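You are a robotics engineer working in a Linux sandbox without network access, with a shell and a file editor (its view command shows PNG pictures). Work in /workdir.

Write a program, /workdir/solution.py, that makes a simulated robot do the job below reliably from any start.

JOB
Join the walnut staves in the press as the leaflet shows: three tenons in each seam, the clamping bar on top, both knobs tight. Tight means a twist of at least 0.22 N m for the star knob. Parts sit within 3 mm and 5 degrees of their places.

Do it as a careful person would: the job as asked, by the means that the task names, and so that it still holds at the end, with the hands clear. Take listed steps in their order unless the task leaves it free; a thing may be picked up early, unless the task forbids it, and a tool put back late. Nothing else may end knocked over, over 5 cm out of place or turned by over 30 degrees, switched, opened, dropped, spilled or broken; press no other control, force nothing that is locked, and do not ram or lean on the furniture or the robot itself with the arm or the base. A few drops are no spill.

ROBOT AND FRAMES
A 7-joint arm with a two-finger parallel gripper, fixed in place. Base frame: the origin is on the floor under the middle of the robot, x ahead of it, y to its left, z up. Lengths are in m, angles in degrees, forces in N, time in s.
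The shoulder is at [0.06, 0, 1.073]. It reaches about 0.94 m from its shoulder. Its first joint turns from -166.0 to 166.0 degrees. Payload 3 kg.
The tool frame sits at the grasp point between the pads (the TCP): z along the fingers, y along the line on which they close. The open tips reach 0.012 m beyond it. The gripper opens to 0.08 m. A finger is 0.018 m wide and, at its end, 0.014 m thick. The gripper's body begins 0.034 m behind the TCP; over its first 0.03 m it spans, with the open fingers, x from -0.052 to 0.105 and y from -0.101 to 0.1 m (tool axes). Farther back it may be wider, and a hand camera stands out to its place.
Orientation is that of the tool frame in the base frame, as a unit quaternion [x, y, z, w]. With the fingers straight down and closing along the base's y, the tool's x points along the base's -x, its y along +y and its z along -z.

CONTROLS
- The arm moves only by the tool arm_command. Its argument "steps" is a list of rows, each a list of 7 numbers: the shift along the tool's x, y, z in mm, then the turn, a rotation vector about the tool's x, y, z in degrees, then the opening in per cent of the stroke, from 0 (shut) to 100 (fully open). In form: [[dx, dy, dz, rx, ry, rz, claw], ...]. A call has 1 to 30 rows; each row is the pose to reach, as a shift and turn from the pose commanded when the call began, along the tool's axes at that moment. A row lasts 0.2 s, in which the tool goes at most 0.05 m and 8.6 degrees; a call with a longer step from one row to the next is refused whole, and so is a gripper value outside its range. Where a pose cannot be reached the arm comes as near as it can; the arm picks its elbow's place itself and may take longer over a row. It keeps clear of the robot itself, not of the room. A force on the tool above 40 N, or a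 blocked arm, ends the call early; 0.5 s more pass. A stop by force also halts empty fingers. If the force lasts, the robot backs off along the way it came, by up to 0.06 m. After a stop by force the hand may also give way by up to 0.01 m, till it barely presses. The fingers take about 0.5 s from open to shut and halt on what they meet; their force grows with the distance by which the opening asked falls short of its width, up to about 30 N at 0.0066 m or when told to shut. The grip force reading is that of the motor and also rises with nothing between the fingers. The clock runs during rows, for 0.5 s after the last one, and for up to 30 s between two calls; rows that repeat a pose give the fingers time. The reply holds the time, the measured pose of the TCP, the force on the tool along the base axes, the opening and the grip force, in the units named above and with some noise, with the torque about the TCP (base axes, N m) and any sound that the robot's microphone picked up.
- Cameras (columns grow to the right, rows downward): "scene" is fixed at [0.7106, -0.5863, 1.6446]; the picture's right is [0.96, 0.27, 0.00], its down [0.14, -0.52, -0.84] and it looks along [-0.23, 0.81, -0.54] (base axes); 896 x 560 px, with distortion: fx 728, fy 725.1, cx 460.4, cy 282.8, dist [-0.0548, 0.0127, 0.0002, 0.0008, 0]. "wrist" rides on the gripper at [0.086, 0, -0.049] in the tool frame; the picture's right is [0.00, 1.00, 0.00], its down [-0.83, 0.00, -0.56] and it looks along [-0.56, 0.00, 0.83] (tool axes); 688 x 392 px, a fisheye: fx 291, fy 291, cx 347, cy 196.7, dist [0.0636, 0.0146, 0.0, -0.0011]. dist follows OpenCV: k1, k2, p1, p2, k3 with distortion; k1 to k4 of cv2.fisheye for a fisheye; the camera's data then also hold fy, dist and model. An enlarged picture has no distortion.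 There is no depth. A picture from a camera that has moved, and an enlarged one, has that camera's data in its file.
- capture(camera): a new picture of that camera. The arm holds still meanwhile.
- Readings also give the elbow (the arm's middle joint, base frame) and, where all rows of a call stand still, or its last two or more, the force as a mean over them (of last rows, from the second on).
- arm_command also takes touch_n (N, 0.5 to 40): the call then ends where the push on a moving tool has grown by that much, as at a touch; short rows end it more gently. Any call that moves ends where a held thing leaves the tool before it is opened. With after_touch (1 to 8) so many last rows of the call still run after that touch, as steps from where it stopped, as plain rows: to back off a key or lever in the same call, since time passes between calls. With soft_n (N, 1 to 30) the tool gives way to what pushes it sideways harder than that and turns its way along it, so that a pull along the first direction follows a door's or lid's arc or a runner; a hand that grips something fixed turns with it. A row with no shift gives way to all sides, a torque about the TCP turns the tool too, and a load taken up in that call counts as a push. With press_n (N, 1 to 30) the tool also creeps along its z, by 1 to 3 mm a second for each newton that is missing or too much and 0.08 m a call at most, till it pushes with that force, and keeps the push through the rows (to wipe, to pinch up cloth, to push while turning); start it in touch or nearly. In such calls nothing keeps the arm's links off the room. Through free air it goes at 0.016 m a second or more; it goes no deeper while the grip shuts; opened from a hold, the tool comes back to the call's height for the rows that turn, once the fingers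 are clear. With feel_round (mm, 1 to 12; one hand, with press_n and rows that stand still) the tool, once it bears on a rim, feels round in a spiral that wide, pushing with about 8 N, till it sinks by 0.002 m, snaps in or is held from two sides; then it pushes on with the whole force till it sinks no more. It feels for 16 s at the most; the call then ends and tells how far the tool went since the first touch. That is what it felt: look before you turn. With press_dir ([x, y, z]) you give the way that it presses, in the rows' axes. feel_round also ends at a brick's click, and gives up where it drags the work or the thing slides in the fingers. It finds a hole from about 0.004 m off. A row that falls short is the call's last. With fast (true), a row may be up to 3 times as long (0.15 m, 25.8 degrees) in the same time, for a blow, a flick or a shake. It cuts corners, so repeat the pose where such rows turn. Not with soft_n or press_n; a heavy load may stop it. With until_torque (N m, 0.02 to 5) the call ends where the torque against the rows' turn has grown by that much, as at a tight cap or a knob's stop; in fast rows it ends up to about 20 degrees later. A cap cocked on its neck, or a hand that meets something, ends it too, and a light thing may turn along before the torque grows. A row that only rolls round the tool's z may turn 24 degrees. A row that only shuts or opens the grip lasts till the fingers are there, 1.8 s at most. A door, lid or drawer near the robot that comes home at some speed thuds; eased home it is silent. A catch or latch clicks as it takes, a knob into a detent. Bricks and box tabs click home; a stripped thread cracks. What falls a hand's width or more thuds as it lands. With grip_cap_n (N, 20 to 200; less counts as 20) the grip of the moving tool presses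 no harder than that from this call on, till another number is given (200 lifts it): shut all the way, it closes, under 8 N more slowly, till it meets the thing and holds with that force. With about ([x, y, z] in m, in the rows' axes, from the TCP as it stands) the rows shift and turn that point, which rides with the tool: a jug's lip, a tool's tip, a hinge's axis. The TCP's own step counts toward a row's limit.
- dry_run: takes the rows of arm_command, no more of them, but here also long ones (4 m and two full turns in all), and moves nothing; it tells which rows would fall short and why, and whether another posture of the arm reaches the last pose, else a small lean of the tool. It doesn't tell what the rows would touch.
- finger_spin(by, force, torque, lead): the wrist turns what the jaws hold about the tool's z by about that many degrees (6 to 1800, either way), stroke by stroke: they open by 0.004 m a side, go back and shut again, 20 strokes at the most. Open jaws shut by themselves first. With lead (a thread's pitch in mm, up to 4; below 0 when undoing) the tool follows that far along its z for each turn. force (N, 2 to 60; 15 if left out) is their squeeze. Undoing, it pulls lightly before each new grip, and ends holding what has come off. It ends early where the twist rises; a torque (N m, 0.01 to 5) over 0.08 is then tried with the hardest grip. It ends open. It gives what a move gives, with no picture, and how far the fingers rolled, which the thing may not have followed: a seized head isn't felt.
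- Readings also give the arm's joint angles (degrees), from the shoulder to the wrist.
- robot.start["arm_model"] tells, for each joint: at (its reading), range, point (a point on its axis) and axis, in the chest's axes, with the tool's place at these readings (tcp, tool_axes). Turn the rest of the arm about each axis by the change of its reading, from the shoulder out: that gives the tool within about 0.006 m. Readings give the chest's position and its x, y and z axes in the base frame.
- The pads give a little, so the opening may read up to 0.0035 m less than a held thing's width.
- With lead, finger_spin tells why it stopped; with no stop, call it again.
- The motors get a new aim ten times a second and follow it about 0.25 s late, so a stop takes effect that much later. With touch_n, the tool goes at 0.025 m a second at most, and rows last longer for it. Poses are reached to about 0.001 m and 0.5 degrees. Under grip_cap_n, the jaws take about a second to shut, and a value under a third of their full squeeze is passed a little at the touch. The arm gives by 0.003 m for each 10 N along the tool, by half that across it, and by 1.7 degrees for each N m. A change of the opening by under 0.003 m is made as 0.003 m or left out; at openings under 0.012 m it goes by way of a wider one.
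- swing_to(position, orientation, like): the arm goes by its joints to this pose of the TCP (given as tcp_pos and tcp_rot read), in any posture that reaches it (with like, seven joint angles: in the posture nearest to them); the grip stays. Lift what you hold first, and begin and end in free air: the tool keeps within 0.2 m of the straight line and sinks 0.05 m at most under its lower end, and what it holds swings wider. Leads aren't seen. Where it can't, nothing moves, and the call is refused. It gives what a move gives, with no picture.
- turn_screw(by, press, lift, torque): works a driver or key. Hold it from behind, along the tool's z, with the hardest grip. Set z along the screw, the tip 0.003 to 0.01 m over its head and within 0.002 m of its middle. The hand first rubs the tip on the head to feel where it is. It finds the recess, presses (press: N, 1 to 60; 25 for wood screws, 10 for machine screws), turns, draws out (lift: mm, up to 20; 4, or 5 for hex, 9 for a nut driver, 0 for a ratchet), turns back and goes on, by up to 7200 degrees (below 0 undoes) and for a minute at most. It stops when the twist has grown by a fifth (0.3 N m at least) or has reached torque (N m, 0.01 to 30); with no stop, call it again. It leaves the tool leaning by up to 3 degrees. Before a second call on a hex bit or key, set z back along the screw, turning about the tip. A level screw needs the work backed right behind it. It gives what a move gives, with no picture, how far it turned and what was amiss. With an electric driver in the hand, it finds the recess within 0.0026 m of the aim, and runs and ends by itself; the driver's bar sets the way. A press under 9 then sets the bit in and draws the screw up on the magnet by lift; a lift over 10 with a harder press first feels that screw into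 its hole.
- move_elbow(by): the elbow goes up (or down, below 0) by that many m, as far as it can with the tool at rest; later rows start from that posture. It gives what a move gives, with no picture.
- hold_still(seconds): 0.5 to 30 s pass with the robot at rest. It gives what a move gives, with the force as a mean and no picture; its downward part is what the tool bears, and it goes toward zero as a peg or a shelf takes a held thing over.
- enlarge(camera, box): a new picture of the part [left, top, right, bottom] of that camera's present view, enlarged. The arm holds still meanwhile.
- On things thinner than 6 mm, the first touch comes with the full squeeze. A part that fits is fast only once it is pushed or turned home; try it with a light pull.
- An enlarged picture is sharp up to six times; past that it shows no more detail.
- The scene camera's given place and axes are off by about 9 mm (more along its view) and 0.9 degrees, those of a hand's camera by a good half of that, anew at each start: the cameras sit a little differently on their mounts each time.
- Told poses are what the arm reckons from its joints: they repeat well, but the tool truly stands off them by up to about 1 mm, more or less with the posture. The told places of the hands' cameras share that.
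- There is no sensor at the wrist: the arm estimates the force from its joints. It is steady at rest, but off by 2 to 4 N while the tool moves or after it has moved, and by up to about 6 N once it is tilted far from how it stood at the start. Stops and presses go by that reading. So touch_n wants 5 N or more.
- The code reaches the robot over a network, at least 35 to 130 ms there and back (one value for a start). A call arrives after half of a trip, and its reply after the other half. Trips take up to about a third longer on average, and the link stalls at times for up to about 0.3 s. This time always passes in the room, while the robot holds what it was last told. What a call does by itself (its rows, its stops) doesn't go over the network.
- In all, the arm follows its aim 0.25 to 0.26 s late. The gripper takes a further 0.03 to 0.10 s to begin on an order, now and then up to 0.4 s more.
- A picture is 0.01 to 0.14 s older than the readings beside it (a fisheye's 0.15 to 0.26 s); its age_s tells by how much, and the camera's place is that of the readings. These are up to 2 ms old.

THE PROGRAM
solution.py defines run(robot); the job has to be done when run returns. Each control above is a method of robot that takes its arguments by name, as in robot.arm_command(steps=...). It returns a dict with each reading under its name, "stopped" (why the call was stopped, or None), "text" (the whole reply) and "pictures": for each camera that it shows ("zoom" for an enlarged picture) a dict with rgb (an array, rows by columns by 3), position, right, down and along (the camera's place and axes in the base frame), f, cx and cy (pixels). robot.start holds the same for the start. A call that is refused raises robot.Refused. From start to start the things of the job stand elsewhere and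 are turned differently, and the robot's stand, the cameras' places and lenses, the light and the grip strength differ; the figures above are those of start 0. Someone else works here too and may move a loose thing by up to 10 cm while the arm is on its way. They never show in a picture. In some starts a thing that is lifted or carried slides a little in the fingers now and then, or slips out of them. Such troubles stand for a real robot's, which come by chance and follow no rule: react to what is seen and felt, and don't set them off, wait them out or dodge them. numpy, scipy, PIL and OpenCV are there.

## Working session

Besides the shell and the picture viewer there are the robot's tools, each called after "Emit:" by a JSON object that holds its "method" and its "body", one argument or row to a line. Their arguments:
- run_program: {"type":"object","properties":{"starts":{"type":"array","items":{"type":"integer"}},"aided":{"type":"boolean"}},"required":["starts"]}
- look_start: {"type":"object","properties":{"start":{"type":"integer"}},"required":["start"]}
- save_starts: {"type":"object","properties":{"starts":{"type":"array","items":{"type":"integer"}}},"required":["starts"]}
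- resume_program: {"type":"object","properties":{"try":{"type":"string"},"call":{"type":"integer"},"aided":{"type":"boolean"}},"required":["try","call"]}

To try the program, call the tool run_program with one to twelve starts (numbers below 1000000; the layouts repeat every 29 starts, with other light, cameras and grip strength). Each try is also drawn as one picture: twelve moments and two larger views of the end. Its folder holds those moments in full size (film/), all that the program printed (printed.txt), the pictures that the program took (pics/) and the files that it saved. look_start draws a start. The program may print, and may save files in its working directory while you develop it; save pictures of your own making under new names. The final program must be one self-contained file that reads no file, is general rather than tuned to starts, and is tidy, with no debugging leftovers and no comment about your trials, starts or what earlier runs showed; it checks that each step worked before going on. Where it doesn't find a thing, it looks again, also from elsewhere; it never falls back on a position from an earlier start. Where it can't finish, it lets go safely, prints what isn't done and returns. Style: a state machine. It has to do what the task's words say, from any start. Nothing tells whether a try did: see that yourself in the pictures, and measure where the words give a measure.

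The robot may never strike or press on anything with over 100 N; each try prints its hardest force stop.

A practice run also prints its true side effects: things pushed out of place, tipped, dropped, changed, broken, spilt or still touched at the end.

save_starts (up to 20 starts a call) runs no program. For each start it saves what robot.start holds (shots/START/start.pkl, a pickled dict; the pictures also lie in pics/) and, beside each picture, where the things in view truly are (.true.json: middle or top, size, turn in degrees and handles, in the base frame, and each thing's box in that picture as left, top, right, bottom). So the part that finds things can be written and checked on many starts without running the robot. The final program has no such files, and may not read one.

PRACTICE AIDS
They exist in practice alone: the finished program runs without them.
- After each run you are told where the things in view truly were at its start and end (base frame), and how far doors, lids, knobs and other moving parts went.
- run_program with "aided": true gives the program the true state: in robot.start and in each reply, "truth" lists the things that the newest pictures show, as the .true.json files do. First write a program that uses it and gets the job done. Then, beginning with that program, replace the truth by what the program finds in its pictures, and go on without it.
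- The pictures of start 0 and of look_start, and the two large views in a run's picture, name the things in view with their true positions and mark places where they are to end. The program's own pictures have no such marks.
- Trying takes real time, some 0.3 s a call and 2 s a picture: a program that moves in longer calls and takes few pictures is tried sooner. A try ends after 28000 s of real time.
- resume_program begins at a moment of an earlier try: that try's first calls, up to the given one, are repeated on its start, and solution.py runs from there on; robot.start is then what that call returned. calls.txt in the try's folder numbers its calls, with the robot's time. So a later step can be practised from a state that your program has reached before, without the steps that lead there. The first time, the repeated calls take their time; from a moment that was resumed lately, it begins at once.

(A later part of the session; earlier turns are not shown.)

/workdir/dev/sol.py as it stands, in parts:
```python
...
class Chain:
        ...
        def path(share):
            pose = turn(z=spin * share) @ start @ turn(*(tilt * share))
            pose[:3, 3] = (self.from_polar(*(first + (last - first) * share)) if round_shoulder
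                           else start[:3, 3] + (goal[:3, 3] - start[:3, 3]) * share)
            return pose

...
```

View /tmp/sheet.png

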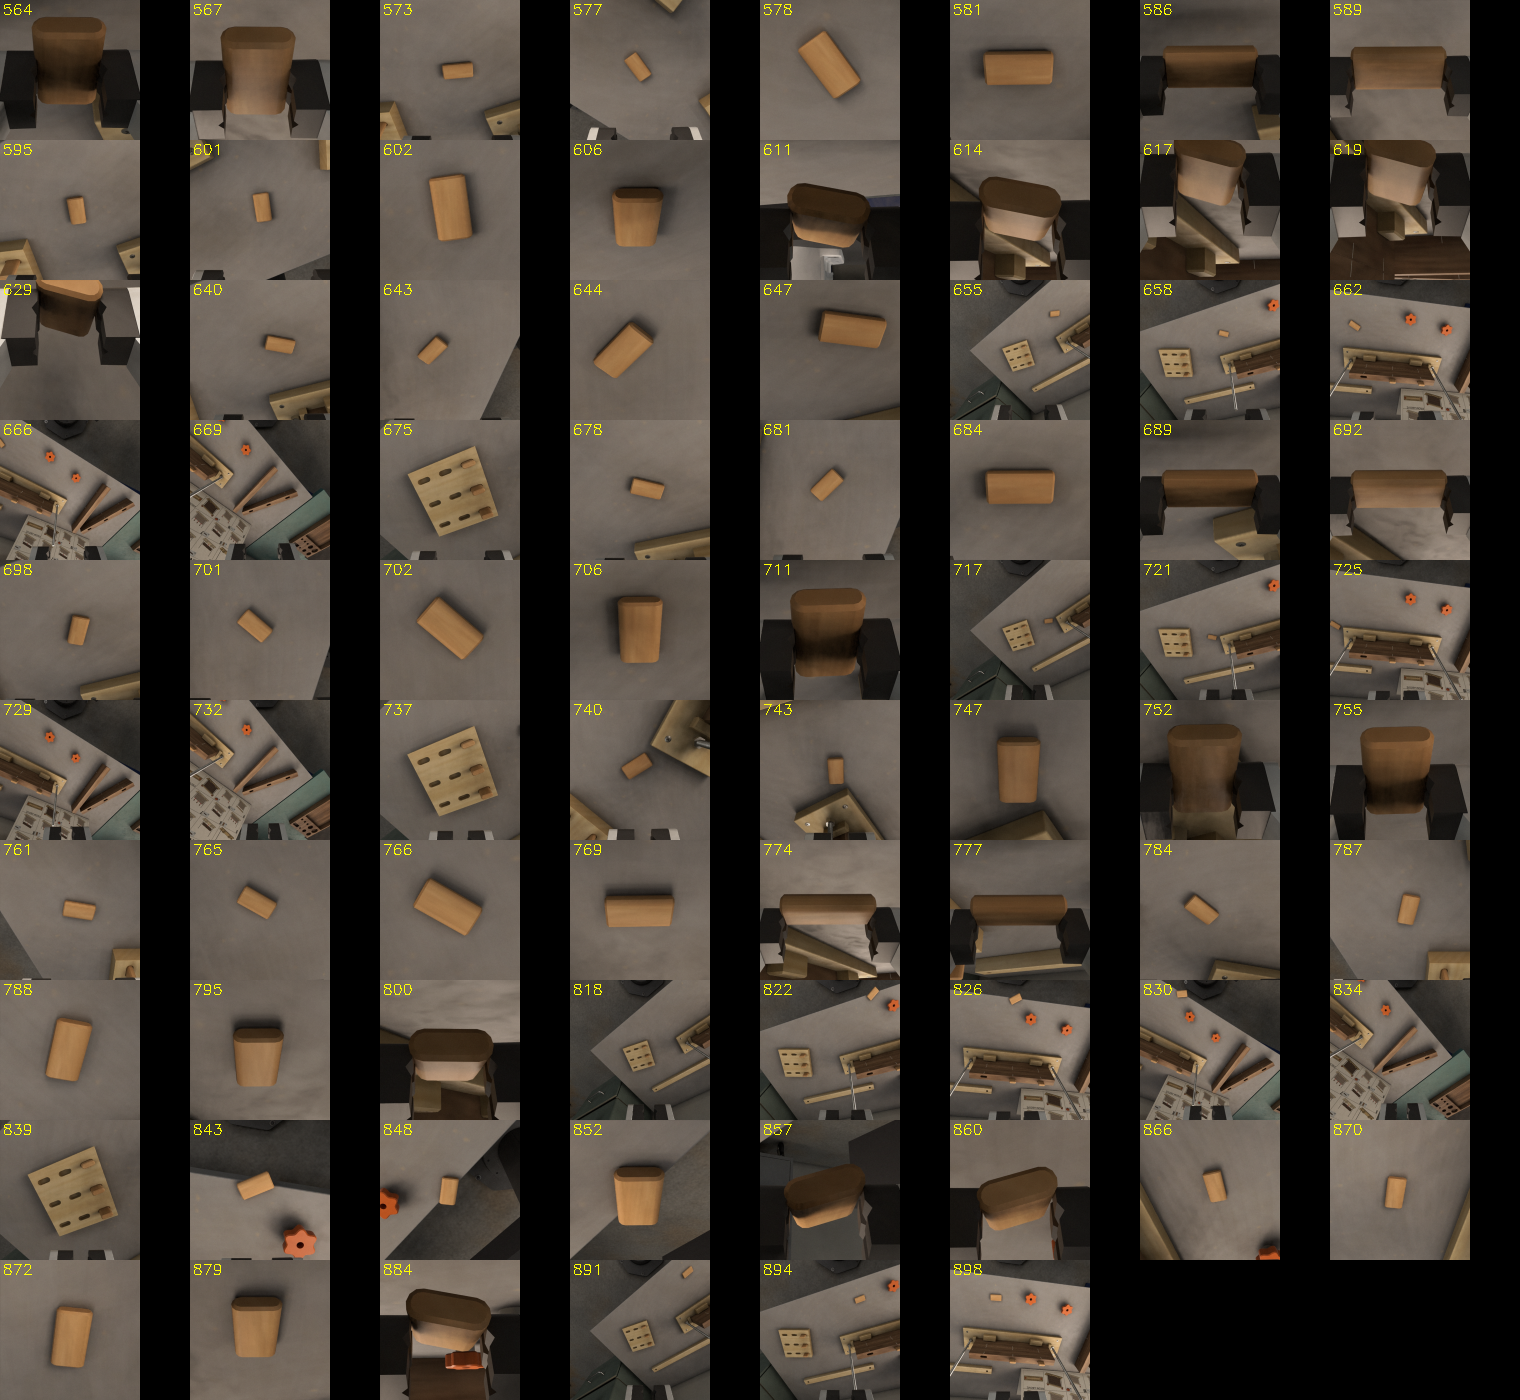

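```bash
cd /workdir && cat src/70_plan.py
```

```text
# ---------------------------------------------------------------- choosing errands, places and routes

SEAT_DEPTH = {FIRST_STAVE: CHEEK_HEIGHT, INNER_STAVE: TENON_OUT, LAST_STAVE: TENON_OUT, TENON: TENON_LENGTH - TENON_OUT,
              BAR: ROD_HEIGHT - 4 * STAVE_HEIGHT, KNOB: KNOB_CATCH}
HOVER, SLIDE_LIFT = 8 * MM, 2 * MM
LOWEST_LEVEL, SMALL_LOAD_LEVEL = TABLE + 0.153, TABLE + 0.115
LANES = (-0.135, -0.17, -0.21)
KNOB_START_ROLL, SPIN_ROLL = -140.0, -110.0
KNOB_CLEAR = 0.052
DETOUR_COST = 2.2
LAST_RESORT = 0.3


class Errand:
    """A part, the grip, swivel and margins with which it is taken, and the pose that it is to have, if that is settled.

    It goes to its seat in the press, is carried, slid or dragged to a better place on the bench, or is turned upright.
    """

    def __init__(self, part, take, goal, way):
        self.part, self.goal, self.way = part, goal, way
        self.grip, self.swivel, self.margins = take


SEAT, CARRY, SLIDE, DRAG, TURN = "seat", "carry", "slide", "drag", "turn"


class Planner:
    def __init__(self, chain, bench):
        self.chain, self.bench = chain, bench
        self.failed = []

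    def has_failed(self, tool):
        """Whether two grips have already failed at about this pose of the tool."""
        gaps = [np.abs(tool - other) for other in self.failed]
        return sum(gap[:3, 3].max() < 2 * MM and gap.max() < 0.04 for gap in gaps) > 1

    def next_errand(self):
        """The step that is due, unless a part has fallen or should first be moved to where the hand can get at it."""
        bench, due = self.bench, len(self.bench.built)
        errand = next(filter(None, (self.salvage(part) for part in bench.loose if part.sightings)), None)
        if errand:
            return errand
        standing = [part for part in bench.loose if not part.sightings]
        for kind, steps in sorted(bench.turns().items(), key=lambda item: -item[1][0]):
            parts = [part for part in standing if part.kind is kind and kind is not TENON]
            for part, step in zip(sorted(parts, key=lambda part: -self.cost(part, steps[-1])), steps):
                budget = self.cost(part, step) - DETOUR_COST
                errand = self.shift_aside(part, step, budget, 1.0)
                if not errand and budget == math.inf:
                    errand = self.shift_aside(part, step, budget, LAST_RESORT) or self.drag_clear(part)
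                if errand:
                    return errand
        kind = STEPS[due][0]
        last = bench.turns()[kind][-1]
        for margins in (1.0, LAST_RESORT):
            errands = [errand for part in standing
                       if part.kind is kind and (errand := self.fetch(part, due, margins=margins))]
            if errands:
                return min(errands, key=lambda errand: errand.grip.cost - 0.9 * min(self.cost(errand.part, last), 30))
        return None

    def salvage(self, part):
        """The next errand for a fallen part.

        A stave is first stood on the bench, where its edges can be told apart. A tenon waits till it is due.
        """
        due = len(self.bench.built)
        is_due = part.kind is STEPS[due][0]
        if part.kind is TENON:
            return is_due and (self.fetch(part, due) or self.righting(part) or self.righting(part, gain=0)
                               or self.fetch(part, due, margins=LAST_RESORT)
                               or self.righting(part, margins=LAST_RESORT, gain=0) or self.drag_clear(part))
        return (is_due and part.kind not in STAVES and self.fetch(part, due, limit=5)
                or self.righting(part) or self.drag_clear(part) or self.righting(part, margins=LAST_RESORT))

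    def righting(self, part, pose=None, margins=1.0, limit=math.inf, gain=1):
        """The best way to take a fallen part so that it is then upright, or that many grips nearer to it; or None."""
        pose = part.pose if pose is None else pose
        most = max(grips_to_right(part.kind, pose) - gain, 0)
        costs = {grip: cost + (slant_of(grip.on(pose)) / 40) ** 2 for grip, cost, left in turnings(part.kind)
                 if grip.risk < limit and left <= most and grip.suits(pose)}
        for take in self.takes(self.bench.obstacles(part), pose, sorted(costs, key=costs.get), margins=margins):
            return Errand(part, take, None, TURN)
        return None

    def is_handy(self, part, pose, limit, gain=1):
        """Whether a grip that costs less than the limit will get a part on from a pose."""
        if grips_to_right(part.kind, pose):
            return self.righting(part, pose, limit=limit, gain=gain)
        return self.fetch(part, self.bench.turns()[part.kind][0], right_way_up(part.kind, pose), limit)

    def can_grip(self, part, pose, gap=0.5 * MM):
        """Whether a part that stands at a pose can be gripped firmly as the bench now is."""
        firm = (grip for grip in grips_for(part.kind) if grip.firm and grip.cost < 8)
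        return any(self.takes(self.bench.obstacles(part), pose, firm, gap))

    def cost(self, part, step, pose=None, limit=math.inf):
        errand = self.fetch(part, step, pose, limit)
        return errand.grip.cost if errand else math.inf

    def takes(self, obstacles, pose, grips, gap=0.5 * MM, margins=1.0):
        """The grips with which a part at a pose can be reached and lifted, each with a swivel and the margins."""
        room = Room(self.chain, obstacles, margins)
        bearers = self.bench.surroundings, self.bench.rack
        beside = Room(self.chain, [body for body in obstacles if body not in bearers])
        for grip in grips:
            tool, shape = grip.on(pose), grip.kind.shape
            if (self.chain.may_reach(tool) and grip.suits(pose) and room.hand_gap(tool, grip.opening) >= gap
                    and not self.has_failed(tool)):
                way = grip.way_up(pose)
                swivel = room.swivel_for(way, grip.opening, gap=gap)
                least = min(beside.body_gap(pose, shape), 0.0) - 2 * MM
                if (swivel is not None and beside.body_gap(tool @ inverse(grip.hold), shape) > least
                        and self.hub(room, way[-1], LOWEST_LEVEL, (swivel, swivel), grip.opening, None) is not None):
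                    yield grip, swivel, margins

    def still_takes(self, errand):
        """Whether an errand's grip still has room, now that its part has been measured from close by."""
        part, grip = errand.part, errand.grip
        room = Room(self.chain, self.bench.obstacles(part), errand.margins, LEEWAY / 2)
        return room.admits(grip.way_up(part.pose)[:3], grip.opening, gap=-1 * MM, swivel=errand.swivel)

    def spin_grip(self, knob):
        """The tool pose and the swivel for a grip across the lobes of a knob on its rod, with room for long strokes."""
        room, hold = Room(self.chain, self.bench.obstacles(knob)), grips_for(KNOB)[0].hold
        tools = [upright(*knob.pose[:3, 3], yaw_of(knob.pose) + yaw) @ hold for yaw in range(0, 360, 60)]
        tool = min(tools, key=lambda tool: abs(self.chain.roll(tool) - SPIN_ROLL))
        return tool, room.swivel_for([tool], KNOB_CLEAR) or 0.0

    def seat_for(self, room, step, hold, width, near, gap=2 * MM):
        """A seat and a swivel for a part that is held in the given way; of several, the one with the least turning."""
        kind, place = STEPS[step]
        if kind is KNOB and slant_of(hold) > 4:
            return None
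        wanted = KNOB_START_ROLL if kind is KNOB else self.chain.roll(near)
        seats = [self.bench.press.pose @ place @ turn(z=yaw) for yaw in range(0, 360, 30 if kind is KNOB else 180)]
        for seat in sorted(seats, key=lambda seat: abs(self.chain.roll(seat @ hold) - wanted)):
            swivel = room.swivel_for(column_over(seat @ hold, SEAT_DEPTH[kind] + HOVER), width + 0.014, gap=gap)
            if swivel is not None:
                return seat, swivel
        return None

    def fetch(self, part, step, pose=None, limit=math.inf, margins=1.0):
        """The best way to bring a part to its seat when a step is due, or None.

        A later step and a new pose have to leave more room.
        """
        gap = 0.5 * MM + 2 * MM * (step > len(self.bench.built)) + 2.5 * MM * (pose is not None)
        pose = part.pose if pose is None else pose
        obstacles = self.bench.foreseen(step, part)
        room, seats = Room(self.chain, obstacles), {}
        grips = (grip for grip in grips_for(part.kind) if grip.firm and grip.cost < limit)
        for take in self.takes(obstacles, pose, grips, gap, margins):
            grip = take[0]
            key = grip.hold.tobytes()
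            if key not in seats:
                seats[key] = self.seat_for(room, step, grip.hold, grip.width, grip.on(pose))
            if seats[key]:
                return Errand(part, take, seats[key][0], SEAT)
        return None

    def free_places(self, part, stance):
        """Places on the bench with room for a part in a stance, each with whether it is a mere shift.

        Those that are near the part and far from the bench's edge come first.
        """
        bench, here = self.bench, upright(*part.middle()[:2, 3], 0, yaw_of(part.pose))
        places = [(far, bench.press.pose @ turn(z=way) @ shift(far) @ turn(z=-way) @ bench.local(here), True)
                  for far in np.arange(0.02, 0.15, 0.02) for way in range(0, 360, 30)]
        for x, y, yaw in itertools.product(np.arange(-0.52, 0.53, 0.04), np.arange(-0.2, 0.2, 0.03), (0, 90)):
            place = at_height(bench.press.pose @ upright(x, y, 0, yaw), 0)
            places.append((0.15 + np.linalg.norm(place[:3, 3] - here[:3, 3]), place, False))
        room = Room(self.chain, bench.obstacles(part, bench.surroundings))
        spare = 0.01 if abs(stance[2, 2]) > 0.99 else 0.05
        places.sort(key=lambda entry: entry[0] + 6 * max(0.0, LANES[0] - 0.01 - bench.local(entry[1])[1, 3]))
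        return [(place, shifted) for _, place, shifted in places
                if bench.on_top(Part(part.kind, place @ stance).outline(), 1.5 * spare)
                and room.body_gap(place @ stance, part.shape) > spare]

    def shift_aside(self, part, step, budget, margins):
        """A way to move a part to where it can be fetched when its step is due, or at least gripped firmly.

        Both grips together have to cost less than the budget.
        """
        obstacles = self.bench.obstacles(part)
        grips = (grip for grip in grips_for(part.kind) if grip.cost < budget)
        takes = list(itertools.islice(self.takes(obstacles, part.pose, grips, margins=margins), 30))
        if not takes:
            return None
        takes = [take for take in takes if take[0].cost < takes[0][0].cost + 3]
        budget -= takes[0][0].cost
        room, can_carry = Room(self.chain, obstacles), any(take[0].firm for take in takes)
        stance = shift(z=TABLE + part.kind.height)
        places = [(place @ stance, shifted) for place, shifted in self.free_places(part, stance)
                  if shifted or can_carry]
        tests = [lambda pose, limit=limit: self.fetch(part, step, pose, min(limit, budget)) for limit in (1.1, 2.6, 5)]
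        if not can_carry and budget == math.inf:
            tests.append(lambda pose: self.can_grip(part, pose, 3 * MM))
        for test, (pose, shifted) in itertools.product(tests, places):
            errands = (self.move_to(room, part, take, pose @ turn(z=yaw), shifted and not yaw)
                       for take in takes for yaw in np.arange(0, 360, part.kind.period))
            errand = test(pose) and next(filter(None, errands), None)
            if errand:
                return errand
        return None

    def drag_clear(self, part):
        """The errand that drags a part to the nearest place on the bench where it can be gripped."""
        bench, kind = self.bench, part.kind
        obstacles = bench.obstacles(part)
        room, beside = Room(self.chain, obstacles), Room(self.chain, bench.obstacles(part, bench.surroundings))
        choices = itertools.product(both_ways(0.2, 0.4) if kind.is_long else [0], (0, 15, 30, -12), range(0, 360, 15))
        grips = sorted((TipGrip(part, *choice) for choice in choices), key=lambda grip: grip.cost)
        takes = list(itertools.islice(self.takes(obstacles, part.pose, grips, margins=LAST_RESORT), 24))
        least = min(beside.body_gap(raised(part.pose, 2 * MM), kind.shape), 2 * MM) - 1.5 * MM
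        hemmed_in = kind.is_long and not part.sightings and not self.can_grip(part, part.pose)
        for far, way in itertools.product(np.arange(0.02, 0.45, 0.02) if takes else (), range(0, 360, 15)):
            way = bench.press.pose[:3, :3] @ turn(z=way)[:3, 0]
            moves = [shift(*share * far * way) for share in np.linspace(0, 1, 2 + int(far / 0.01))]
            landed = resting(kind, moves[-1] @ part.pose)
            if (bench.on_top(Part(kind, landed).outline(), 0.03) and beside.body_gap(landed, kind.shape) > 0.01
                    and all(beside.body_gap(raised(move @ part.pose, 2 * MM), kind.shape) > least for move in moves)
                    and (self.can_grip(part, landed, 3 * MM) if hemmed_in
                         else self.is_handy(part, landed, 4, gain=kind is not TENON))):
                for take in takes:
                    if room.admits([move @ take[0].on(part.pose) for move in moves], 0.0, gap=-2 * MM, swivel=take[1]):
                        return Errand(part, take, moves[-1] @ part.pose, DRAG)
        return None

    def move_to(self, room, part, take, pose, shifted):
        """The errand that slides or carries a part to a pose, if there is room for it."""
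        grip, swivel, _ = take
        column = column_over(pose @ grip.hold, LOOK_HEIGHT[part.kind])
        if shifted and not grip.firm and room.admits(column, grip.opening, swivel=swivel):
            way = straight(raised(grip.on(part.pose), SLIDE_LIFT), raised(column[0], SLIDE_LIFT), 0.015)
            beside = Room(self.chain, self.bench.obstacles(part, self.bench.surroundings))
            least = min(beside.body_gap(part.pose, part.shape), 3 * MM) - 1 * MM
            if (room.admits(way, grip.width, swivel=swivel)
                    and all(beside.body_gap(tool @ inverse(grip.hold), part.shape) > least for tool in way)):
                return Errand(part, take, pose, SLIDE)
        if grip.firm and room.swivel_for(column, grip.opening) is not None:
            return Errand(part, take, pose, CARRY)
        return None

    def delivery(self, errand, arm):
        """Brings an errand's goal into line with how its part truly lies in the hand, and gives the route to above it.

        A part that cannot be seated so goes to a free place, if possible to one from which it is easily taken.
        """
        part, width = errand.part, errand.grip.width
        room, hold = Room(self.chain, self.bench.obstacles(), leeway=LEEWAY / 2), inverse(part.pose)
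        if errand.way == SEAT:
            seating = self.seat_for(room, len(self.bench.built), hold, width, arm.pose, gap=0.0)
            errand.goal, swivel = seating or (None, None)
            route = seating and self.route(arm, raised(errand.goal @ hold, SEAT_DEPTH[part.kind] + 2 * HOVER), swivel)
            if route:
                return route
            errand.way, errand.goal = CARRY, None
        planned, others = [errand.goal] * (errand.goal is not None), self.resting_places(errand, arm.pose, room)
        for pose in itertools.islice(itertools.chain(planned, others), 100):
            column = column_over(pose @ hold, clear_height(part.kind, pose))
            swivel = room.swivel_for(column, width + 0.014, gap=-0.5 * MM)
            route = swivel is not None and self.route(arm, raised(pose @ hold, 0.04), swivel)
            if route:
                errand.goal = pose
                return route
        raise Trouble(f"there is no place for the {part.kind.name}")

    def resting_places(self, errand, near, room):
        """Poses on the bench in which the held part can be let go: by the best stance, the handiest and the nearest."""
        part, opening, hold = errand.part, errand.grip.width + 0.014, inverse(errand.part.pose)
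        for _, stance, settled in stances_for(part.kind, hold, opening):
            places = self.free_places(Part(part.kind, near @ part.pose), stance)
            for limit, (place, _) in itertools.product((1.3, 6, None), places):
                turned = [place @ turn(z=yaw) for yaw in range(0, 360, 60 if part.kind is KNOB else 180)]
                for place in sorted(turned, key=lambda place: abs(self.chain.roll(place @ stance @ hold) + 45)):
                    if (room.admits([place @ stance @ hold], opening, gap=-0.5 * MM)
                            and (limit is None or self.is_handy(part, place @ settled, limit))):
                        yield place @ stance

    def route(self, arm, goal, swivel=0.0):
        """The lowest route to a goal in free air, or None. A hand that is nearer level than upright goes by the joints.

        A small part may go lower than the rest, so that it does not bounce off the bench if it falls.
        """
        room, load = Room(self.chain, self.bench.obstacles(), leeway=LEEWAY), self.bench.held
        ends, swivels, opening = (arm.pose, goal), (arm.swivel, swivel), max(arm.opening, arm.width)
        hang = 0.03 if load is None else max(tool[2, 3] - apply(tool, load.outline())[:, 2].min() for tool in ends)
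        rod_top, heights = self.bench.press.pose[2, 3] + ROD_HEIGHT, [tool[2, 3] for tool in ends]
        lowest, over_all = max(min(heights), LOWEST_LEVEL), max(*heights, rod_top + KNOB_HEIGHT + 0.015 + hang)
        levels = list(np.linspace(lowest, over_all, 1 + math.ceil((over_all - lowest) / 0.06)))
        if load and not load.kind.is_long and min(heights) < SMALL_LOAD_LEVEL:
            levels.insert(0, SMALL_LOAD_LEVEL)
        for gap, level in itertools.product((0.012, 0.004) if max(map(slant_of, ends)) < 50 else (), levels):
            hubs = [self.hub(room, tool, level, (aside, 0.0), opening, load) for tool, aside in zip(ends, swivels)]
            poses = all(hub is not None for hub in hubs) and self.across(room, hubs, opening, gap)
            if poses:
                return Route(hubs[0], poses, [], goal, swivel)
        for level in np.arange(lowest, over_all + 0.2, 0.05):
            hubs = [self.hub(room, tool, level, (aside, aside), opening, load) for tool, aside in zip(ends, swivels)]
            postures = (all(hub is not None for hub in hubs)
                        and self.by_joints(room, *map(room.joints, hubs, swivels), opening))
            if postures:
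                return Route(hubs[0], [], postures, goal, swivel)
        return None

    def hub(self, room, pose, level, swivels, opening, load):
        """The place at a level or higher, above a pose or near that, which can be reached from it in a straight line.

        The first swivel is kept on the way, the second one is taken there.
        """
        bearing, distance, height = self.chain.polar(pose[:3, 3])
        least = min(0.0, room.hand_gap(pose, opening), room.limb_gap(room.joints(pose, swivels[0])),
                    0.0 if load is None else room.body_gap(pose @ load.pose, load.shape)) - 1 * MM
        hub = pose.copy()
        for nearer in sorted(np.arange(-0.1, 0.25, 0.02), key=abs):
            hub[:3, 3] = self.chain.from_polar(bearing, distance - nearer, max(level, height))
            if (room.admits([hub], opening, load, max(least, -0.01), swivels[1])
                    and room.admits(straight(pose, hub), opening, load, least, swivels[0])):
                return hub
        return None

    def across(self, room, hubs, opening, gap):
        """The poses of a free way between two hubs, straight or through a lane in front of the press.

        The hand turns on the way, or where it enters the lane if that keeps it farther from the bench's edge.
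        """
        away, ways = self.bench.press.pose[:3, 1], [hubs]
        for lane in LANES:
            entry, end = (shift(*away * min(lane - self.bench.local(hub)[1, 3], 0)) @ hub for hub in hubs)
            ways += [[hubs[0], entry, *turned, end, hubs[1]] for turned in ([], [shift(*(entry - end)[:3, 3]) @ end])]
        for way in ways:
            poses = [pose for leg in itertools.pairwise(way) for pose in self.chain.sweep(*leg)]
            spare = [min(np.linalg.norm(pose[:2, 3] - hub[:2, 3]) for hub in hubs) for pose in poses]
            if room.admits(poses, opening, self.bench.held, np.minimum(0.15 * np.array(spare), gap) - 1 * MM):
                return poses
        return None

    def by_joints(self, room, first, last, opening):
        """The postures of a free way from one to another, on which the shoulder raises the arm as far as need be."""
        shares = np.linspace(0, 1, 1 + 5 * max(3, math.ceil(np.abs(last - first).max() / 25)))[:, None]
        for rise in (0, 12, 24, 36, 48):
            postures = first + (last - first) * shares - rise * np.sin(np.pi * shares) * np.eye(7)[1]
            if all(room.fits_posture(joints, opening, self.bench.held, 0.012) for joints in postures):
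                return list(postures[::5])
        return None
```

```bash
cd /workdir && cat dev/mkres.sh; cat dev/devmore.py 2>/dev/null | head -50; for r in runs/04[135]_*; do n=$(grep -c "errand turn tenon" $r/log.txt); t=$(grep -c TROUBLE $r/log.txt); [ "$t" != 0 ] && echo "$r turns $n troubles $t: $(grep 'errand turn\|errand drag' $r/log.txt | awk '{print $4,$5}' | tr '\n' ',')"; done
```

```text
#!/bin/bash
# mkres RUN SNAP 'stop expr' ['hook stmts']
cat > /workdir/solution.py <<P
import sys; sys.path.insert(0,'/workdir/dev')
def run(robot):
    import devrun, numpy as np, sol
    def hook(job):
        job.troubles=job.dead_ends=0; job.n0=len(job.bench.built)
        if not hasattr(job.eyes.mount,'grey'): job.eyes.mount.grey=None
        ${4:-pass}
    devrun.main(robot,snap='/workdir/runs/$1/snap/$2.pkl',stop=lambda job,name: $3,hook=hook)
P
"""deliberate drops for testing the recovery: dev/drops.json = {start: {step: [share, roll, pitch]}}"""
import os,json,re
from sol import *
def install(dr):
    G=dr.G; m=re.search(r'start(\d+)',os.getcwd()); plan=json.load(open('/workdir/dev/drops.json')).get(m.group(1),{}) if m else {}
    travel=Arm.travel
    if 'true' in plan: dr.sol.TRUE_ENOUGH=plan['true']*MM
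    def w(arm,route):
        job=G.job; b=job.bench; done=job.__dict__.setdefault('dropped',set())
        step=b and str(len(b.built))
        if route and b and b.held and job.errand.way==SEAT and step in plan and step not in done and route.poses:
            done.add(step); share,roll,pitch=plan[step]; k=max(1,int(share*len(route.poses)))
            travel(arm,Route(route.hub,route.poses[:k],[],route.poses[k-1],0.0))
            here=arm.pose; room=Room(arm.chain,b.obstacles())
            for f in (1,-1,0.6,-0.6,0):
                t=here@turn(x=roll*f,y=pitch*f)
                if room.admits(straight(here,t) if f else [t],0.08,b.held,gap=0.003): break
            f and arm.move(t,rest=2)
            dr.log('DROP',b.held.kind.name,dr.loc(arm.pose@b.held.pose),f)
            arm.set_opening(min(0.08,arm.width+0.03),rows=4); arm.set_opening(0.0,rows=3); f and arm.move(here)
            return travel(arm,Route(here,route.poses[k-1:],[],route.goal,route.swivel))
        return travel(arm,route)
    Arm.travel=w
runs/041_start160 turns 0 troubles 11: 
runs/041_start169 turns 0 troubles 1: 
runs/041_start170 turns 0 troubles 3: 
runs/041_start174 turns 2 troubles 2: turn tenon,turn tenon,
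runs/041_start178 turns 0 troubles 1: 
runs/043_start179 turns 2 troubles 1: turn tenon,turn tenon,
runs/043_start180 turns 0 troubles 1: 
runs/043_start186 turns 0 troubles 4: turn last,turn last,turn last,turn last,turn last,
runs/043_start190 turns 0 troubles 2: 
runs/045_start205 turns 0 troubles 1: drag inner,turn inner,turn inner,
runs/045_start208 turns 0 troubles 1: 
runs/045_start210 turns 0 troubles 1: 
runs/045_start212 turns 0 troubles 1: 
```

```bash
cd /workdir && python3 - <<'EOF'
import glob, os
pics = sorted(int(os.path.basename(f).split('_')[0]) for f in glob.glob('runs/044_start192/pics/*_zoom.png'))
calls = [l.split() for l in open('runs/044_start192/calls.txt')]
enl = [int(c[0]) for c in calls if c[3] == 'enlarge']
print(len(pics), len(enl))
m = dict(zip(pics, enl))
for p in (273, 277, 281, 287, 302, 478, 484, 800, 818): print(p, m[p])
for c in calls[m[281]-2:m[287]+1]: print(*c)
EOF
W=150 dev/lg 045_start192 200 300 'errand\|survey\|check_seat\|choose' | head -30; ls runs/045_start192/snap | sort -n | sed -n 60,100p | tr '\n' ' '; cat dev/lg
```

```text
284 284
273 232
277 235
281 239
287 245
302 259
478 426
484 432
800 738
818 756
238 507.8 s arm_command
239 507.9 s enlarge
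240 514.6 s arm_command
241 515.8 s arm_command
242 519.2 s arm_command
243 522.1 s arm_command
244 523.7 s arm_command
245 523.8 s enlarge
246 525.8 s arm_command
205_check_load.pkl 206_carry.pkl 209_aim.pkl 210_seat.pkl 215_check_seat.pkl 216_approach.pkl 216_choose.pkl 220_grasp.pkl 222_lift.pkl 223_check_load.pkl 224_carry.pkl 226_aim.pkl 227_seat.pkl 232_check_seat.pkl 233_approach.pkl 233_choose.pkl 236_grasp.pkl 238_lift.pkl 239_check_load.pkl 240_carry.pkl 242_aim.pkl 243_seat.pkl 247_check_seat.pkl 248_survey.pkl 270_approach.pkl 270_choose.pkl 278_grasp.pkl 280_lift.pkl 281_check_load.pkl 282_carry.pkl 284_aim.pkl 285_seat.pkl 289_check_seat.pkl 290_approach.pkl 290_choose.pkl 295_grasp.pkl 297_lift.pkl 298_check_load.pkl 299_carry.pkl 302_aim.pkl 303_seat.pkl #!/bin/bash
# lg run [from-call] [to-call] [grep]: compact log
f=$(ls -d /workdir/runs/$1 /workdir/runs/$1* 2>/dev/null | sort | head -1)/log.txt
awk -v a=${2:-0} -v b=${3:-99999} '{n=substr($1,2)+0; if ($0 !~ /^\[[0-9]/ || (n>=a && n<=b)) print}' $f | sed 's/np.float64//g; s/  */ /g; s/\[ /[/g; s/ \]/]/g; s/-0\.\([] ]\)/0\1/g; s/\.\([] ]\)/\1/g' | grep -E "${4:-.}" | cut -c1-${W:-190}
```

```bash
cd /workdir && dev/mkres.sh 045_start192 240_carry 'len(job.bench.built)>job.n0 or job.troubles>=8' 'return "recover"' && cat solution.py
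```

```text
import sys; sys.path.insert(0,'/workdir/dev')
def run(robot):
    import devrun, numpy as np, sol
    def hook(job):
        job.troubles=job.dead_ends=0; job.n0=len(job.bench.built)
        if not hasattr(job.eyes.mount,'grey'): job.eyes.mount.grey=None
        return "recover"
    devrun.main(robot,snap='/workdir/runs/045_start192/snap/240_carry.pkl',stop=lambda job,name: len(job.bench.built)>job.n0 or job.troubles>=8,hook=hook)
```

Emit:
{"method": "resume_program", "body": {
  "try": "044_start192",
  "call": 240
}}

```text
start 192: the program ran to its end; ended at 1051 s after 271 calls; force stops 2, the hardest at 40 N; side effects: none; picture: runs/046_start192/film.png
truly, at the start (base frame, m): outer walnut stave middle [0.469, 0.316, 0.768], turned -174.0 degrees; small loose tenon middle [0.454, -0.292, 0.772], turned -107.0 degrees; small loose tenon middle [0.5, -0.305, 0.772], turned -107.0 degrees; small loose tenon middle [0.546, -0.319, 0.772], turned -107.0 degrees; inner walnut stave middle [0.5, 0.49, 0.768], turned 156.0 degrees; small loose tenon middle [0.441, -0.332, 0.772], turned -107.0 degrees; small loose tenon middle [0.487, -0.346, 0.772], turned -107.0 degrees; small loose tenon middle [0.533, -0.36, 0.772], turned -107.0 degrees; inner walnut stave middle [0.538, -0.19, 0.768], turned -6.0 degrees; small loose tenon middle [0.429, -0.372, 0.772], turned -107.0 degrees; small loose tenon middle [0.475, -0.386, 0.772], turned -107.0 degrees; small loose tenon middle [0.521, -0.4, 0.772], turned -107.0 degrees; outer walnut stave middle [0.507, 0.388, 0.768], turned 0.0 degrees; maple clamping bar middle [0.464, 0.075, 0.751], turned -88.0 degrees; star knob middle [0.396, 0.246, 0.751], turned -51.0 degrees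; star knob middle [0.373, 0.104, 0.751], turned -113.0 degrees
truly, at the end (base frame, m): outer walnut stave middle [0.562, 0.059, 0.786], turned 90.0 degrees; small loose tenon middle [0.454, -0.292, 0.772], turned -107.0 degrees; small loose tenon middle [0.5, -0.305, 0.772], turned -107.0 degrees; small loose tenon middle [0.546, -0.319, 0.772], turned -107.0 degrees; inner walnut stave middle [0.5, 0.49, 0.768], turned 156.0 degrees; small loose tenon middle [0.563, -0.042, 0.869], turned 90.0 degrees; small loose tenon middle [0.563, 0.059, 0.869], turned -90.0 degrees; small loose tenon middle [0.563, 0.159, 0.869], turned 90.0 degrees; inner walnut stave middle [0.562, 0.059, 0.842], turned -90.0 degrees; outer walnut stave middle [0.507, 0.388, 0.768], turned 0.0 degrees; maple clamping bar middle [0.722, -0.218, 0.751], turned -90.0 degrees; star knob middle [0.396, 0.246, 0.751], turned -51.0 degrees; star knob middle [0.373, 0.104, 0.751], turned -113.0 degrees; tenon holder middle [0.487, -0.346, 0.752], turned -107.0 degrees; leaflet middle [0.796, 0.331, 0.873], turned -89.0 degrees
Trouble in state carry: the arm was stopped: stopped in row 16: the held thing left the tool; the commanded pose is now the measured one
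stopped on purpose
real 530s, of that in calls 469s, 271 calls
sim time 1051.0
```

```bash
cd /workdir && cp dev/solution_044.py solution.py; ls -d runs/046*; W=200 dev/lg 046 0 9999 'errand|deliver|TROUBLE|load|fallen|confirm|stop:' | head -120
```

```text
runs/046_start192
[270 563s] fallen tenon [66.9 -73 -14.2] (array([49.6, -77 , -15 , 70.9, -66.7, -66.6]), 90, (0.84))
[270 563s] errand turn tenon Edge at [49.6 -77 -15 70.9 -66.7 -66.6] lean90 o0 slant0 l0 sw0 m1.0 cost0.0 -> False
[273 573s] confirm True [49.6 -76.8 -14.2 71 -66.7 -66.6] 0.99
[274 578s] stop: stopped in row 24: the force on the tool changed by as much as was asked; the commanded pose now lies on the row's line, as far along as the tool got heard: None F [-1.1, -1.5, 5.1] w
[277 582s] check_load
[278 582s] load None [1.22 0.82 0.01 0.14 -0.16 -1.78] [0.99 92] w 0.0388
[278 582s] deliver turn [60.4 -140.1 -14.1 69.3 -69.3 -69.3] lean 90 slant 2 sw 0.0 miny -138.5
[281 588s] load None [1.24 0.83 0 0.03 0.02 -1.54] [1 92] w 0.0388
[282 594s] stop: stopped in row 19: the force on the tool changed by as much as was asked; the commanded pose now lies on the row's line, as far along as the tool got heard: None F [-0.5, -0.8, 2.1] w
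[292 611s] confirm True [60.3 -138.8 -14.8 69.2 -69.5 -69.4] 0.99
[292 611s] errand turn tenon Edge at [60.3 -138.8 -14.8 69.2 -69.5 -69.4] lean90 o-0 slant0 l0 sw0 m1.0 cost0.0 -> False
[296 620s] confirm True [60.5 -139.1 -14.3 69.2 -69 -70.3] 1.0
[297 626s] stop: stopped in row 24: the force on the tool changed by as much as was asked; the commanded pose now lies on the row's line, as far along as the tool got heard: None F [0.2, 0.4, 3.0] w 0
[300 630s] check_load
[301 630s] load None [-0.08 1.14 -2.58 1.15 0.05 0.01] [0.99 101] w 0.0203
[301 630s] deliver turn [60.4 -140.1 -14.1 69.3 -69.3 -69.3] lean 90 slant 1 sw 0.0 miny -140.2
[304 635s] load None [-0.09 1.13 -2.51 1.1 0.03 -0.03] [0.99 101] w 0.0203
[305 640s] stop: stopped in row 18: the force on the tool changed by as much as was asked; the commanded pose now lies on the row's line, as far along as the tool got heard: None F [-0.5, -2.1, 1.5] w
[315 656s] confirm True [58.1 -139.5 -14.6 69.2 -69.5 -69.4] 0.98
[315 656s] errand turn tenon Edge at [58.1 -139.5 -14.6 69.2 -69.5 -69.4] lean90 o-0 slant0 l0 sw0 m1.0 cost0.0 -> False
[319 665s] confirm True [58.3 -139.3 -14.8 69.1 -69.6 -69.6] 0.8
[320 670s] stop: stopped in row 23: the force on the tool changed by as much as was asked; the commanded pose now lies on the row's line, as far along as the tool got heard: None F [-0.7, -2.2, 1.3] w
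[323 674s] check_load
[324 674s] load None [-0.22 1.66 -2.56 0.57 -0.35 -0.61] [0.99 101] w 0.0203
[324 674s] deliver turn [60.4 -140.1 -14.1 69.3 -69.3 -69.3] lean 90 slant 1 sw 0.0 miny -140.1
[327 680s] load None [-0.2 1.8 -2.77 0.64 -0.29 -0.74] [0.98 102] w 0.0203
[328 685s] stop: stopped in row 18: the force on the tool changed by as much as was asked; the commanded pose now lies on the row's line, as far along as the tool got heard: None F [0.3, -1.7, 1.2] w 
[337 700s] confirm True [98.3 -140.4 -14.8 69.3 69.2 69.2] 0.97
[337 700s] errand turn tenon Edge at [98.3 -140.4 -14.8 69.3 69.2 69.2] lean90 o-0 slant0 l0 sw0 m1.0 cost0.0 -> False
[340 703s] confirm True [98.3 -140.2 -14.7 69.3 69.2 69.3] 0.94
[341 709s] stop: stopped in row 24: the force on the tool passed its limit at 40 N (the readings are from after the stop); the commanded pose is now the measured one heard: None F [-0.5, -0.3, 1.2] w 
[344 713s] check_load
[345 713s] load None [-0.04 1.56 -2.34 0.41 0.13 0.21] [1 101] w 0.0203
[345 713s] deliver turn [60.4 -140.1 -14.1 69.3 -69.3 -69.3] lean 90 slant 0 sw 0.0 miny -140.3
[349 725s] load None [-0.04 1.57 -2.34 0.38 0.16 0.39] [0.98 101] w 0.0203
[350 731s] stop: stopped in row 18: the force on the tool changed by as much as was asked; the commanded pose now lies on the row's line, as far along as the tool got heard: None F [-1.8, -2.1, 1.6] w
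[360 746s] confirm True [58.2 -139.9 -14.7 69.4 -69.2 -69.2] 0.98
[360 746s] errand turn tenon Edge at [58.2 -139.9 -14.7 69.4 -69.2 -69.2] lean90 o-0 slant0 l0 sw0 m1.0 cost0.0 -> False
[364 755s] confirm True [58.3 -140.2 -14.7 69.3 -69.3 -69.3] 1.0
[365 761s] stop: stopped in row 24: the force on the tool changed by as much as was asked; the commanded pose now lies on the row's line, as far along as the tool got heard: None F [-1.2, -2.8, -0.1] 
[368 765s] check_load
[369 765s] load None [-0.2 1.7 -1.35 0.54 -0.29 0.48] [0.99 100] w 0.0203
[369 765s] deliver turn [60.4 -140.1 -14.1 69.3 -69.3 -69.3] lean 90 slant 1 sw 0.0 miny -140.2
[372 772s] load None [-0.15 1.66 -1.21 0.48 -0.2 0.62] [0.99 99] w 0.0203
[373 778s] stop: stopped in row 18: the force on the tool changed by as much as was asked; the commanded pose now lies on the row's line, as far along as the tool got heard: None F [-0.8, -1.6, 1.0] w
[383 794s] confirm True [58.5 -139.8 -14.8 69.4 -69.2 -69.1] 0.95
[383 794s] errand turn tenon Edge at [58.5 -139.8 -14.8 69.4 -69.2 -69.1] lean90 o-0 slant0 l0 sw0 m1.0 cost0.0 -> False
[387 802s] confirm True [58.6 -139.7 -14.8 69.3 -69.3 -69.3] 0.85
[388 808s] stop: stopped in row 24: the force on the tool changed by as much as was asked; the commanded pose now lies on the row's line, as far along as the tool got heard: None F [-1.5, -1.4, 1.3] w
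[391 812s] check_load
[392 812s] load None [-0.04 1.81 -1.99 0.57 0.02 -1.43] [0.99 101] w 0.0203
[392 812s] deliver turn [60.4 -140.1 -7.1 69.3 -69.3 -69.3] lean 90 slant 2 sw 0.0 miny -139.9
[395 819s] load None [-0.09 1.81 -1.98 0.57 -0.02 -1.57] [0.99 101] w 0.0203
[405 840s] confirm True [98.1 -139.4 -14.8 69.2 69.3 69.3] 0.94
[405 840s] errand turn tenon Edge at [98.1 -139.4 -14.8 69.2 69.3 69.3] lean90 o-0 slant0 l0 sw0 m1.0 cost0.0 -> False
[408 844s] confirm True [98.1 -139.3 -14.9 69.2 69.3 69.3] 0.94
[409 850s] stop: stopped in row 24: the force on the tool changed by as much as was asked; the commanded pose now lies on the row's line, as far along as the tool got heard: None F [-1.1, -1.2, 4.1] w
[412 854s] check_load
[413 854s] load None [-0.16 1.61 -1.68 0.56 -0.37 0.61] [0.99 101] w 0.0203
[413 854s] deliver turn [60.4 -140.1 -14.1 69.3 -69.3 -69.3] lean 90 slant 1 sw 0.0 miny -140.2
[414 861s] stop: stopped in row 16: the held thing left the tool; the commanded pose is now the measured one heard: None F [-0.6, -2.9, 1.5] w 0.0 at [78.1 -139.3 97.4]
[414 861s] TROUBLE carry the arm was stopped: stopped in row 16: the held thing left the tool; the commanded pose is now the measured one
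[444 908s] fallen tenon [105.1 -157.8 -16.4] (array([110.5, -139.2, -14.4, 23.7, 114.3, 114.4]), 90, (0.98))
[444 908s] errand turn tenon Edge at [110.5 -139.2 -14.4 23.7 114.3 114.4] lean90 o-0 slant0 l0 sw0 m1.0 cost0.0 -> False
[447 918s] confirm True [110.5 -139.3 -14.4 23.8 114.2 114.3] 0.98
[448 924s] stop: stopped in row 25: the force on the tool changed by as much as was asked; the commanded pose now lies on the row's line, as far along as the tool got heard: None F [-0.7, -1.3, 2.2] w
[451 928s] check_load
[452 928s] load None [0.04 1.32 -1.77 0.69 0.35 0.28] [1 101] w 0.0203
[452 928s] deliver turn [94.1 -134.1 -14.1 56.6 -86.2 -86.2] lean 90 slant 1 sw 0.0 miny -157.3
[455 936s] load None [-0.02 1.36 -1.78 0.66 0.21 0.25] [1 101] w 0.0203
[456 943s] stop: stopped in row 19: the force on the tool changed by as much as was asked; the commanded pose now lies on the row's line, as far along as the tool got heard: None F [0.0, -0.8, 2.2] w 
[465 958s] confirm True [130 -148.6 -13.2 78.8 51.7 51.7] 1.0
[465 958s] errand turn tenon Edge at [130 -148.6 -13.2 78.8 51.7 51.7] lean90 o-0 slant22 l0 sw0 m1.0 cost1.0 -> False
[468 963s] confirm True [129.5 -149.2 -14.2 78.8 51.8 51.8] 1.0
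[469 968s] stop: stopped in row 25: the force on the tool passed its limit at 40 N (the readings are from after the stop); the commanded pose is now the measured one heard: None F [-1.0, -2.4, 3.1] w 
[472 972s] check_load
[473 972s] load None [-0.71 -0.34 -0.04 0.17 0.11 0.17] [0.67 89] w 0.0202
[473 972s] deliver turn [130.7 -141.5 28.9 0 0 -113.4] lean 0 slant 68 sw 0.0 joints miny 0
[483 991s] load None [-0.71 -0.34 -0.04 0.17 0.11 0.17] [0.54 89] w 0.0202
[497 1020s] confirm True [131.9 -141.5 21.5 0 0 -103.1] 0.98
[497 1020s] errand seat tenon Face at [131.9 -141.5 21.5 0 0 -103.1] lean0 o0 slant0 l0 sw0 m1.0 cost0.0 -> [100 0 131.2 0 0 180]
[500 1026s] confirm True [132 -141.9 21.7 0 0 -103.7] 1.0
[503 1034s] check_load
[504 1034s] load None [0.68 0.06 0.44 -0.06 0.47 -0.09] [1 70] w 0.0072
[504 1034s] deliver seat [100 0 131.2 0 0 180] lean 0 slant 0 sw 0.0 miny -138.0
[507 1041s] load None [0.78 0.05 0.44 -0.13 0.36 -0.14] [0.99 70] w 0.0072
```

```bash
cd /workdir && cat dev/snap.py | head -30; cat src/45_room.py; grep -n "def resting" -A12 src/*.py | head -30; grep -n "def confirm" -A32 src/75_look.py
```

```text
"""offline: load a snapshot of a run"""
import sys,os,pickle,glob
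sys.path.insert(0,'/workdir/dev')
from dbg import *
KINDS={k.name:k for k in vars(sol).values() if isinstance(k,Kind)}
class Un(pickle.Unpickler):
    def persistent_load(s,i): return None if i=='robot' else KINDS[i[1:]] if i[0]=='K' else KINDS[i[1:]].shape
def snap(run,name): return Un(open(glob.glob(f'/workdir/runs/{run}/snap/{name}*')[0],'rb')).load()[0]
def calls(run): return pickle.load(open(f'/workdir/runs/{run}/rec.pkl','rb'))[1]
def show(run,a,b):
    C=calls(run)
    for i in range(a-1,b):
        n,kw,c=C[i]
        print(i+1,n,{k:(v if k!='steps' else (len(v),np.round(v[-1],1))) for k,v in kw.items() if k not in('orientation','press_dir')},*([c.get('tcp_pos'),c.get('joint angles'),c.get('force'),(c.get('stopped') or '')[:60]] if isinstance(c,dict) else [c]))
# ---------------------------------------------------------------- keeping clear

HAND_MARGIN, LIMB_MARGIN = 3 * MM, 8 * MM
SWIVELS = (0.0, 25.0, -25.0, 50.0, -50.0, 70.0, -70.0)


class Blocks:
    """Boxes at any angle, made from pairs of a pose and boxes (low, high) in its frame."""

    def __init__(self, placed):
        self.centre = np.vstack([apply(pose, boxes.mean(axis=1)) for pose, boxes in placed])
        self.half = np.vstack([(boxes[:, 1] - boxes[:, 0]) / 2 for _, boxes in placed])
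        self.axes = np.vstack([np.tile(pose[:3, :3], (len(boxes), 1, 1)) for pose, boxes in placed])

    def gaps_to_points(self, points):
        """For each point, the distance to the nearest box."""
        local = np.einsum("mki,nmk->nmi", self.axes, points[:, None] - self.centre)
        return np.linalg.norm(np.maximum(np.abs(local) - self.half, 0), axis=2).min(axis=1)

    def gaps_to_boxes(self, pose, boxes):
        """For each box in the pose's frame, the gap to the nearest box along the best separating axis."""
        mine, theirs = (boxes[:, 1] - boxes[:, 0])[:, None] / 2, self.half
        turned = pose[:3, :3].T @ self.axes
        size = np.abs(turned)
        apart = apply(inverse(pose), self.centre) - boxes.mean(axis=1)[:, None]
        my_faces = np.abs(apart) - mine - np.einsum("mij,mj->mi", size, theirs)
        their_faces = (np.abs(np.einsum("nmi,mij->nmj", apart, turned)) - theirs
                       - np.einsum("ni,mij->nmj", mine[:, 0], size))
        one, two = [1, 2, 0], [2, 0, 1]
        edges = (np.abs(apart[..., two, None] * turned[:, one] - apart[..., one, None] * turned[:, two])
                 - mine[..., one, None] * size[:, two] - mine[..., two, None] * size[:, one]
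                 - theirs[:, None, one] * size[..., two] - theirs[:, None, two] * size[..., one])
        length = np.sqrt(np.maximum(1 - turned ** 2, 0))
        edges = np.where(length > 0.05, edges / np.maximum(length, 0.05), -1.0)
        return np.maximum(np.maximum(my_faces, their_faces).max(axis=2), edges.max(axis=(2, 3))).min(axis=1)


class Room:
    """Tells whether the arm, with what it holds, keeps clear of some bodies, by a share of the usual margins.

    Leeway lets the joints come nearer to their stops, so that a plan stays feasible while it is carried out.
    """

    def __init__(self, chain, bodies, margins=1.0, leeway=0.0):
        self.chain, self.leeway = chain, leeway
        self.hand_margin, self.limb_margin = margins * HAND_MARGIN, margins * LIMB_MARGIN
        self.blocks = Blocks([(body.pose, body.shape.bulk) for body in bodies])

    def joints(self, tool, swivel):
        return self.chain.solve(tool, swivel, self.leeway)

    def hand_gap(self, tool, opening):
        """The room that is left round the hand; the fingers need less of it than its body."""
        gaps = self.blocks.gaps_to_boxes(tool, np.vstack([hand_blocks(opening), HAND_EXTRAS]))
        return min(gaps[1:-len(HAND_EXTRAS)].min(), min(gaps[0], *gaps[-len(HAND_EXTRAS):]) - self.hand_margin)

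    def body_gap(self, pose, shape):
        return self.blocks.gaps_to_boxes(pose, shape.bulk).min()

    def limb_gap(self, joints):
        """The room that is left round the wrist and the forearm; negative for a pose out of reach (no joints)."""
        if joints is None:
            return -1.0
        balls = self.chain.limbs(joints)
        return (self.blocks.gaps_to_points(balls[:, :3]) - balls[:, 3]).min() - self.limb_margin

    def fits_hand(self, tool, opening, load, gap):
        return (self.hand_gap(tool, opening) >= gap
                and (load is None or self.body_gap(tool @ load.pose, load.shape) >= gap))

    def fits_posture(self, joints, opening, load, gap):
        return self.fits_hand(self.chain.place(joints)[0], opening, load, gap) and self.limb_gap(joints) >= gap

    def swivel_for(self, tools, opening, load=None, gap=0.5 * MM, swivels=SWIVELS):
        """A swivel with which all the tool poses are in reach and leave the gap (one, or one for each); else None."""
        tests = list(zip(tools, np.broadcast_to(gap, len(tools))))
        if all(self.fits_hand(tool, opening, load, gap) for tool, gap in tests):
            for swivel in swivels:
                if all(self.limb_gap(self.joints(tool, swivel)) >= min(gap, 5 * MM) for tool, gap in tests):
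                    return swivel
        return None

    def admits(self, tools, opening, load=None, gap=0.5 * MM, swivel=0.0):
        return self.swivel_for(tools, opening, load, gap, (swivel,)) is not None
src/60_bench.py:58:def resting(kind, pose):
src/60_bench.py-59-    """A part's pose, raised or lowered till it touches the bench."""
src/60_bench.py-60-    return raised(pose, TABLE - apply(pose, kind.shape.point)[:, 2].min())
src/60_bench.py-61-
src/60_bench.py-62-
src/60_bench.py-63-def stands_on_bench(kind, pose):
src/60_bench.py-64-    return lean_of(pose) < 3 and abs(pose[2, 3] - kind.height - TABLE) < 3 * MM
src/60_bench.py-65-
src/60_bench.py-66-
src/60_bench.py-67-def right_way_up(kind, pose):
src/60_bench.py-68-    """Of two poses that are the same for a reversible part, the more upright one."""
src/60_bench.py-69-    return pose @ kind.turned_over if kind in REVERSIBLE and lean_of(pose) > 90 else pose
src/60_bench.py-70-
--
src/70_plan.py:270:    def resting_places(self, errand, near, room):
src/70_plan.py-271-        """Poses on the bench in which the held part can be let go: by the best stance, the handiest and the nearest."""
src/70_plan.py-272-        part, opening, hold = errand.part, errand.grip.width + 0.014, inverse(errand.part.pose)
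src/70_plan.py-273-        for _, stance, settled in stances_for(part.kind, hold, opening):
src/70_plan.py-274-            places = self.free_places(Part(part.kind, near @ part.pose), stance)
src/70_plan.py-275-            for limit, (place, _) in itertools.product((1.3, 6, None), places):
src/70_plan.py-276-                turned = [place @ turn(z=yaw) for yaw in range(0, 360, 60 if part.kind is KNOB else 180)]
src/70_plan.py-277-                for place in sorted(turned, key=lambda place: abs(self.chain.roll(place @ stance @ hold) + 45)):
src/70_plan.py-278-                    if (room.admits([place @ stance @ hold], opening, gap=-0.5 * MM)
src/70_plan.py-279-                            and (limit is None or self.is_handy(part, place @ settled, limit))):
src/70_plan.py-280-                        yield place @ stance
src/70_plan.py-281-
src/70_plan.py-282-    def route(self, arm, goal, swivel=0.0):
246:    def confirm(self, part, views):
247-        """Measures a loose part from close above it, with any other views. Tells whether it is still as it was."""
248-        bench, before = self.bench, part.pose.copy()
249-        views, others = [*views, self.eyes.shoot(part.outline(0.012))], bench.in_view(part)
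250-        if part.sightings:
251-            fit_freely(part, [*part.sightings, *views], others)
252-            confirmed = agreement(part, views, others, tolerance=1.2 * MM)[0] > GOOD_FIT
253-        else:
254-            confirmed = fit_standing(part, views, others, doubt=3 * MM) > (EXACT_FIT if part.kind is KNOB else SURE_FIT)
255-        if not confirmed:
256-            part.pose = before
257-            return False
258-        if bench.in_rack(part):
259-            for other in [bench.rack, *(other for other in bench.loose if other is not part and bench.in_rack(other))]:
260-                other.pose = shift(*(part.pose[:2, 3] - before[:2, 3])) @ other.pose
261-        return True
262-
263-    def measure_load(self, *more_points):
264-        """Measures how the held part lies between the fingers; gives the view, which also holds the other points."""
265-        part = self.bench.held
266-        outline = part.outline(0.004)
267-        outline[:, 0] = np.clip(outline[:, 0], -0.04, 0.075)
268-        view = self.eyes.shoot(np.vstack([apply(self.arm.pose, outline), *more_points]))
269-        fit_in_hand(part, view)
270-        return view
271-
272-    def measure_built(self, part, seat):
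273-        """Measures a part that has been set in the press, from another side if need be; tells whether it is seated.
274-
275-        One that is seen to stand higher keeps that pose, with the view as its sighting.
276-        """
277-        others, prior = self.bench.in_view(part), (3 * MM, 3 * MM, 1.5 * MM, 0.5, 0.5, 1.0)
278-        stations = self.stations(seat[:3, 3], (0.25, 0.35), self.outward(seat[:3, 3], 0, 45, -45), (22, 34, 44))
```

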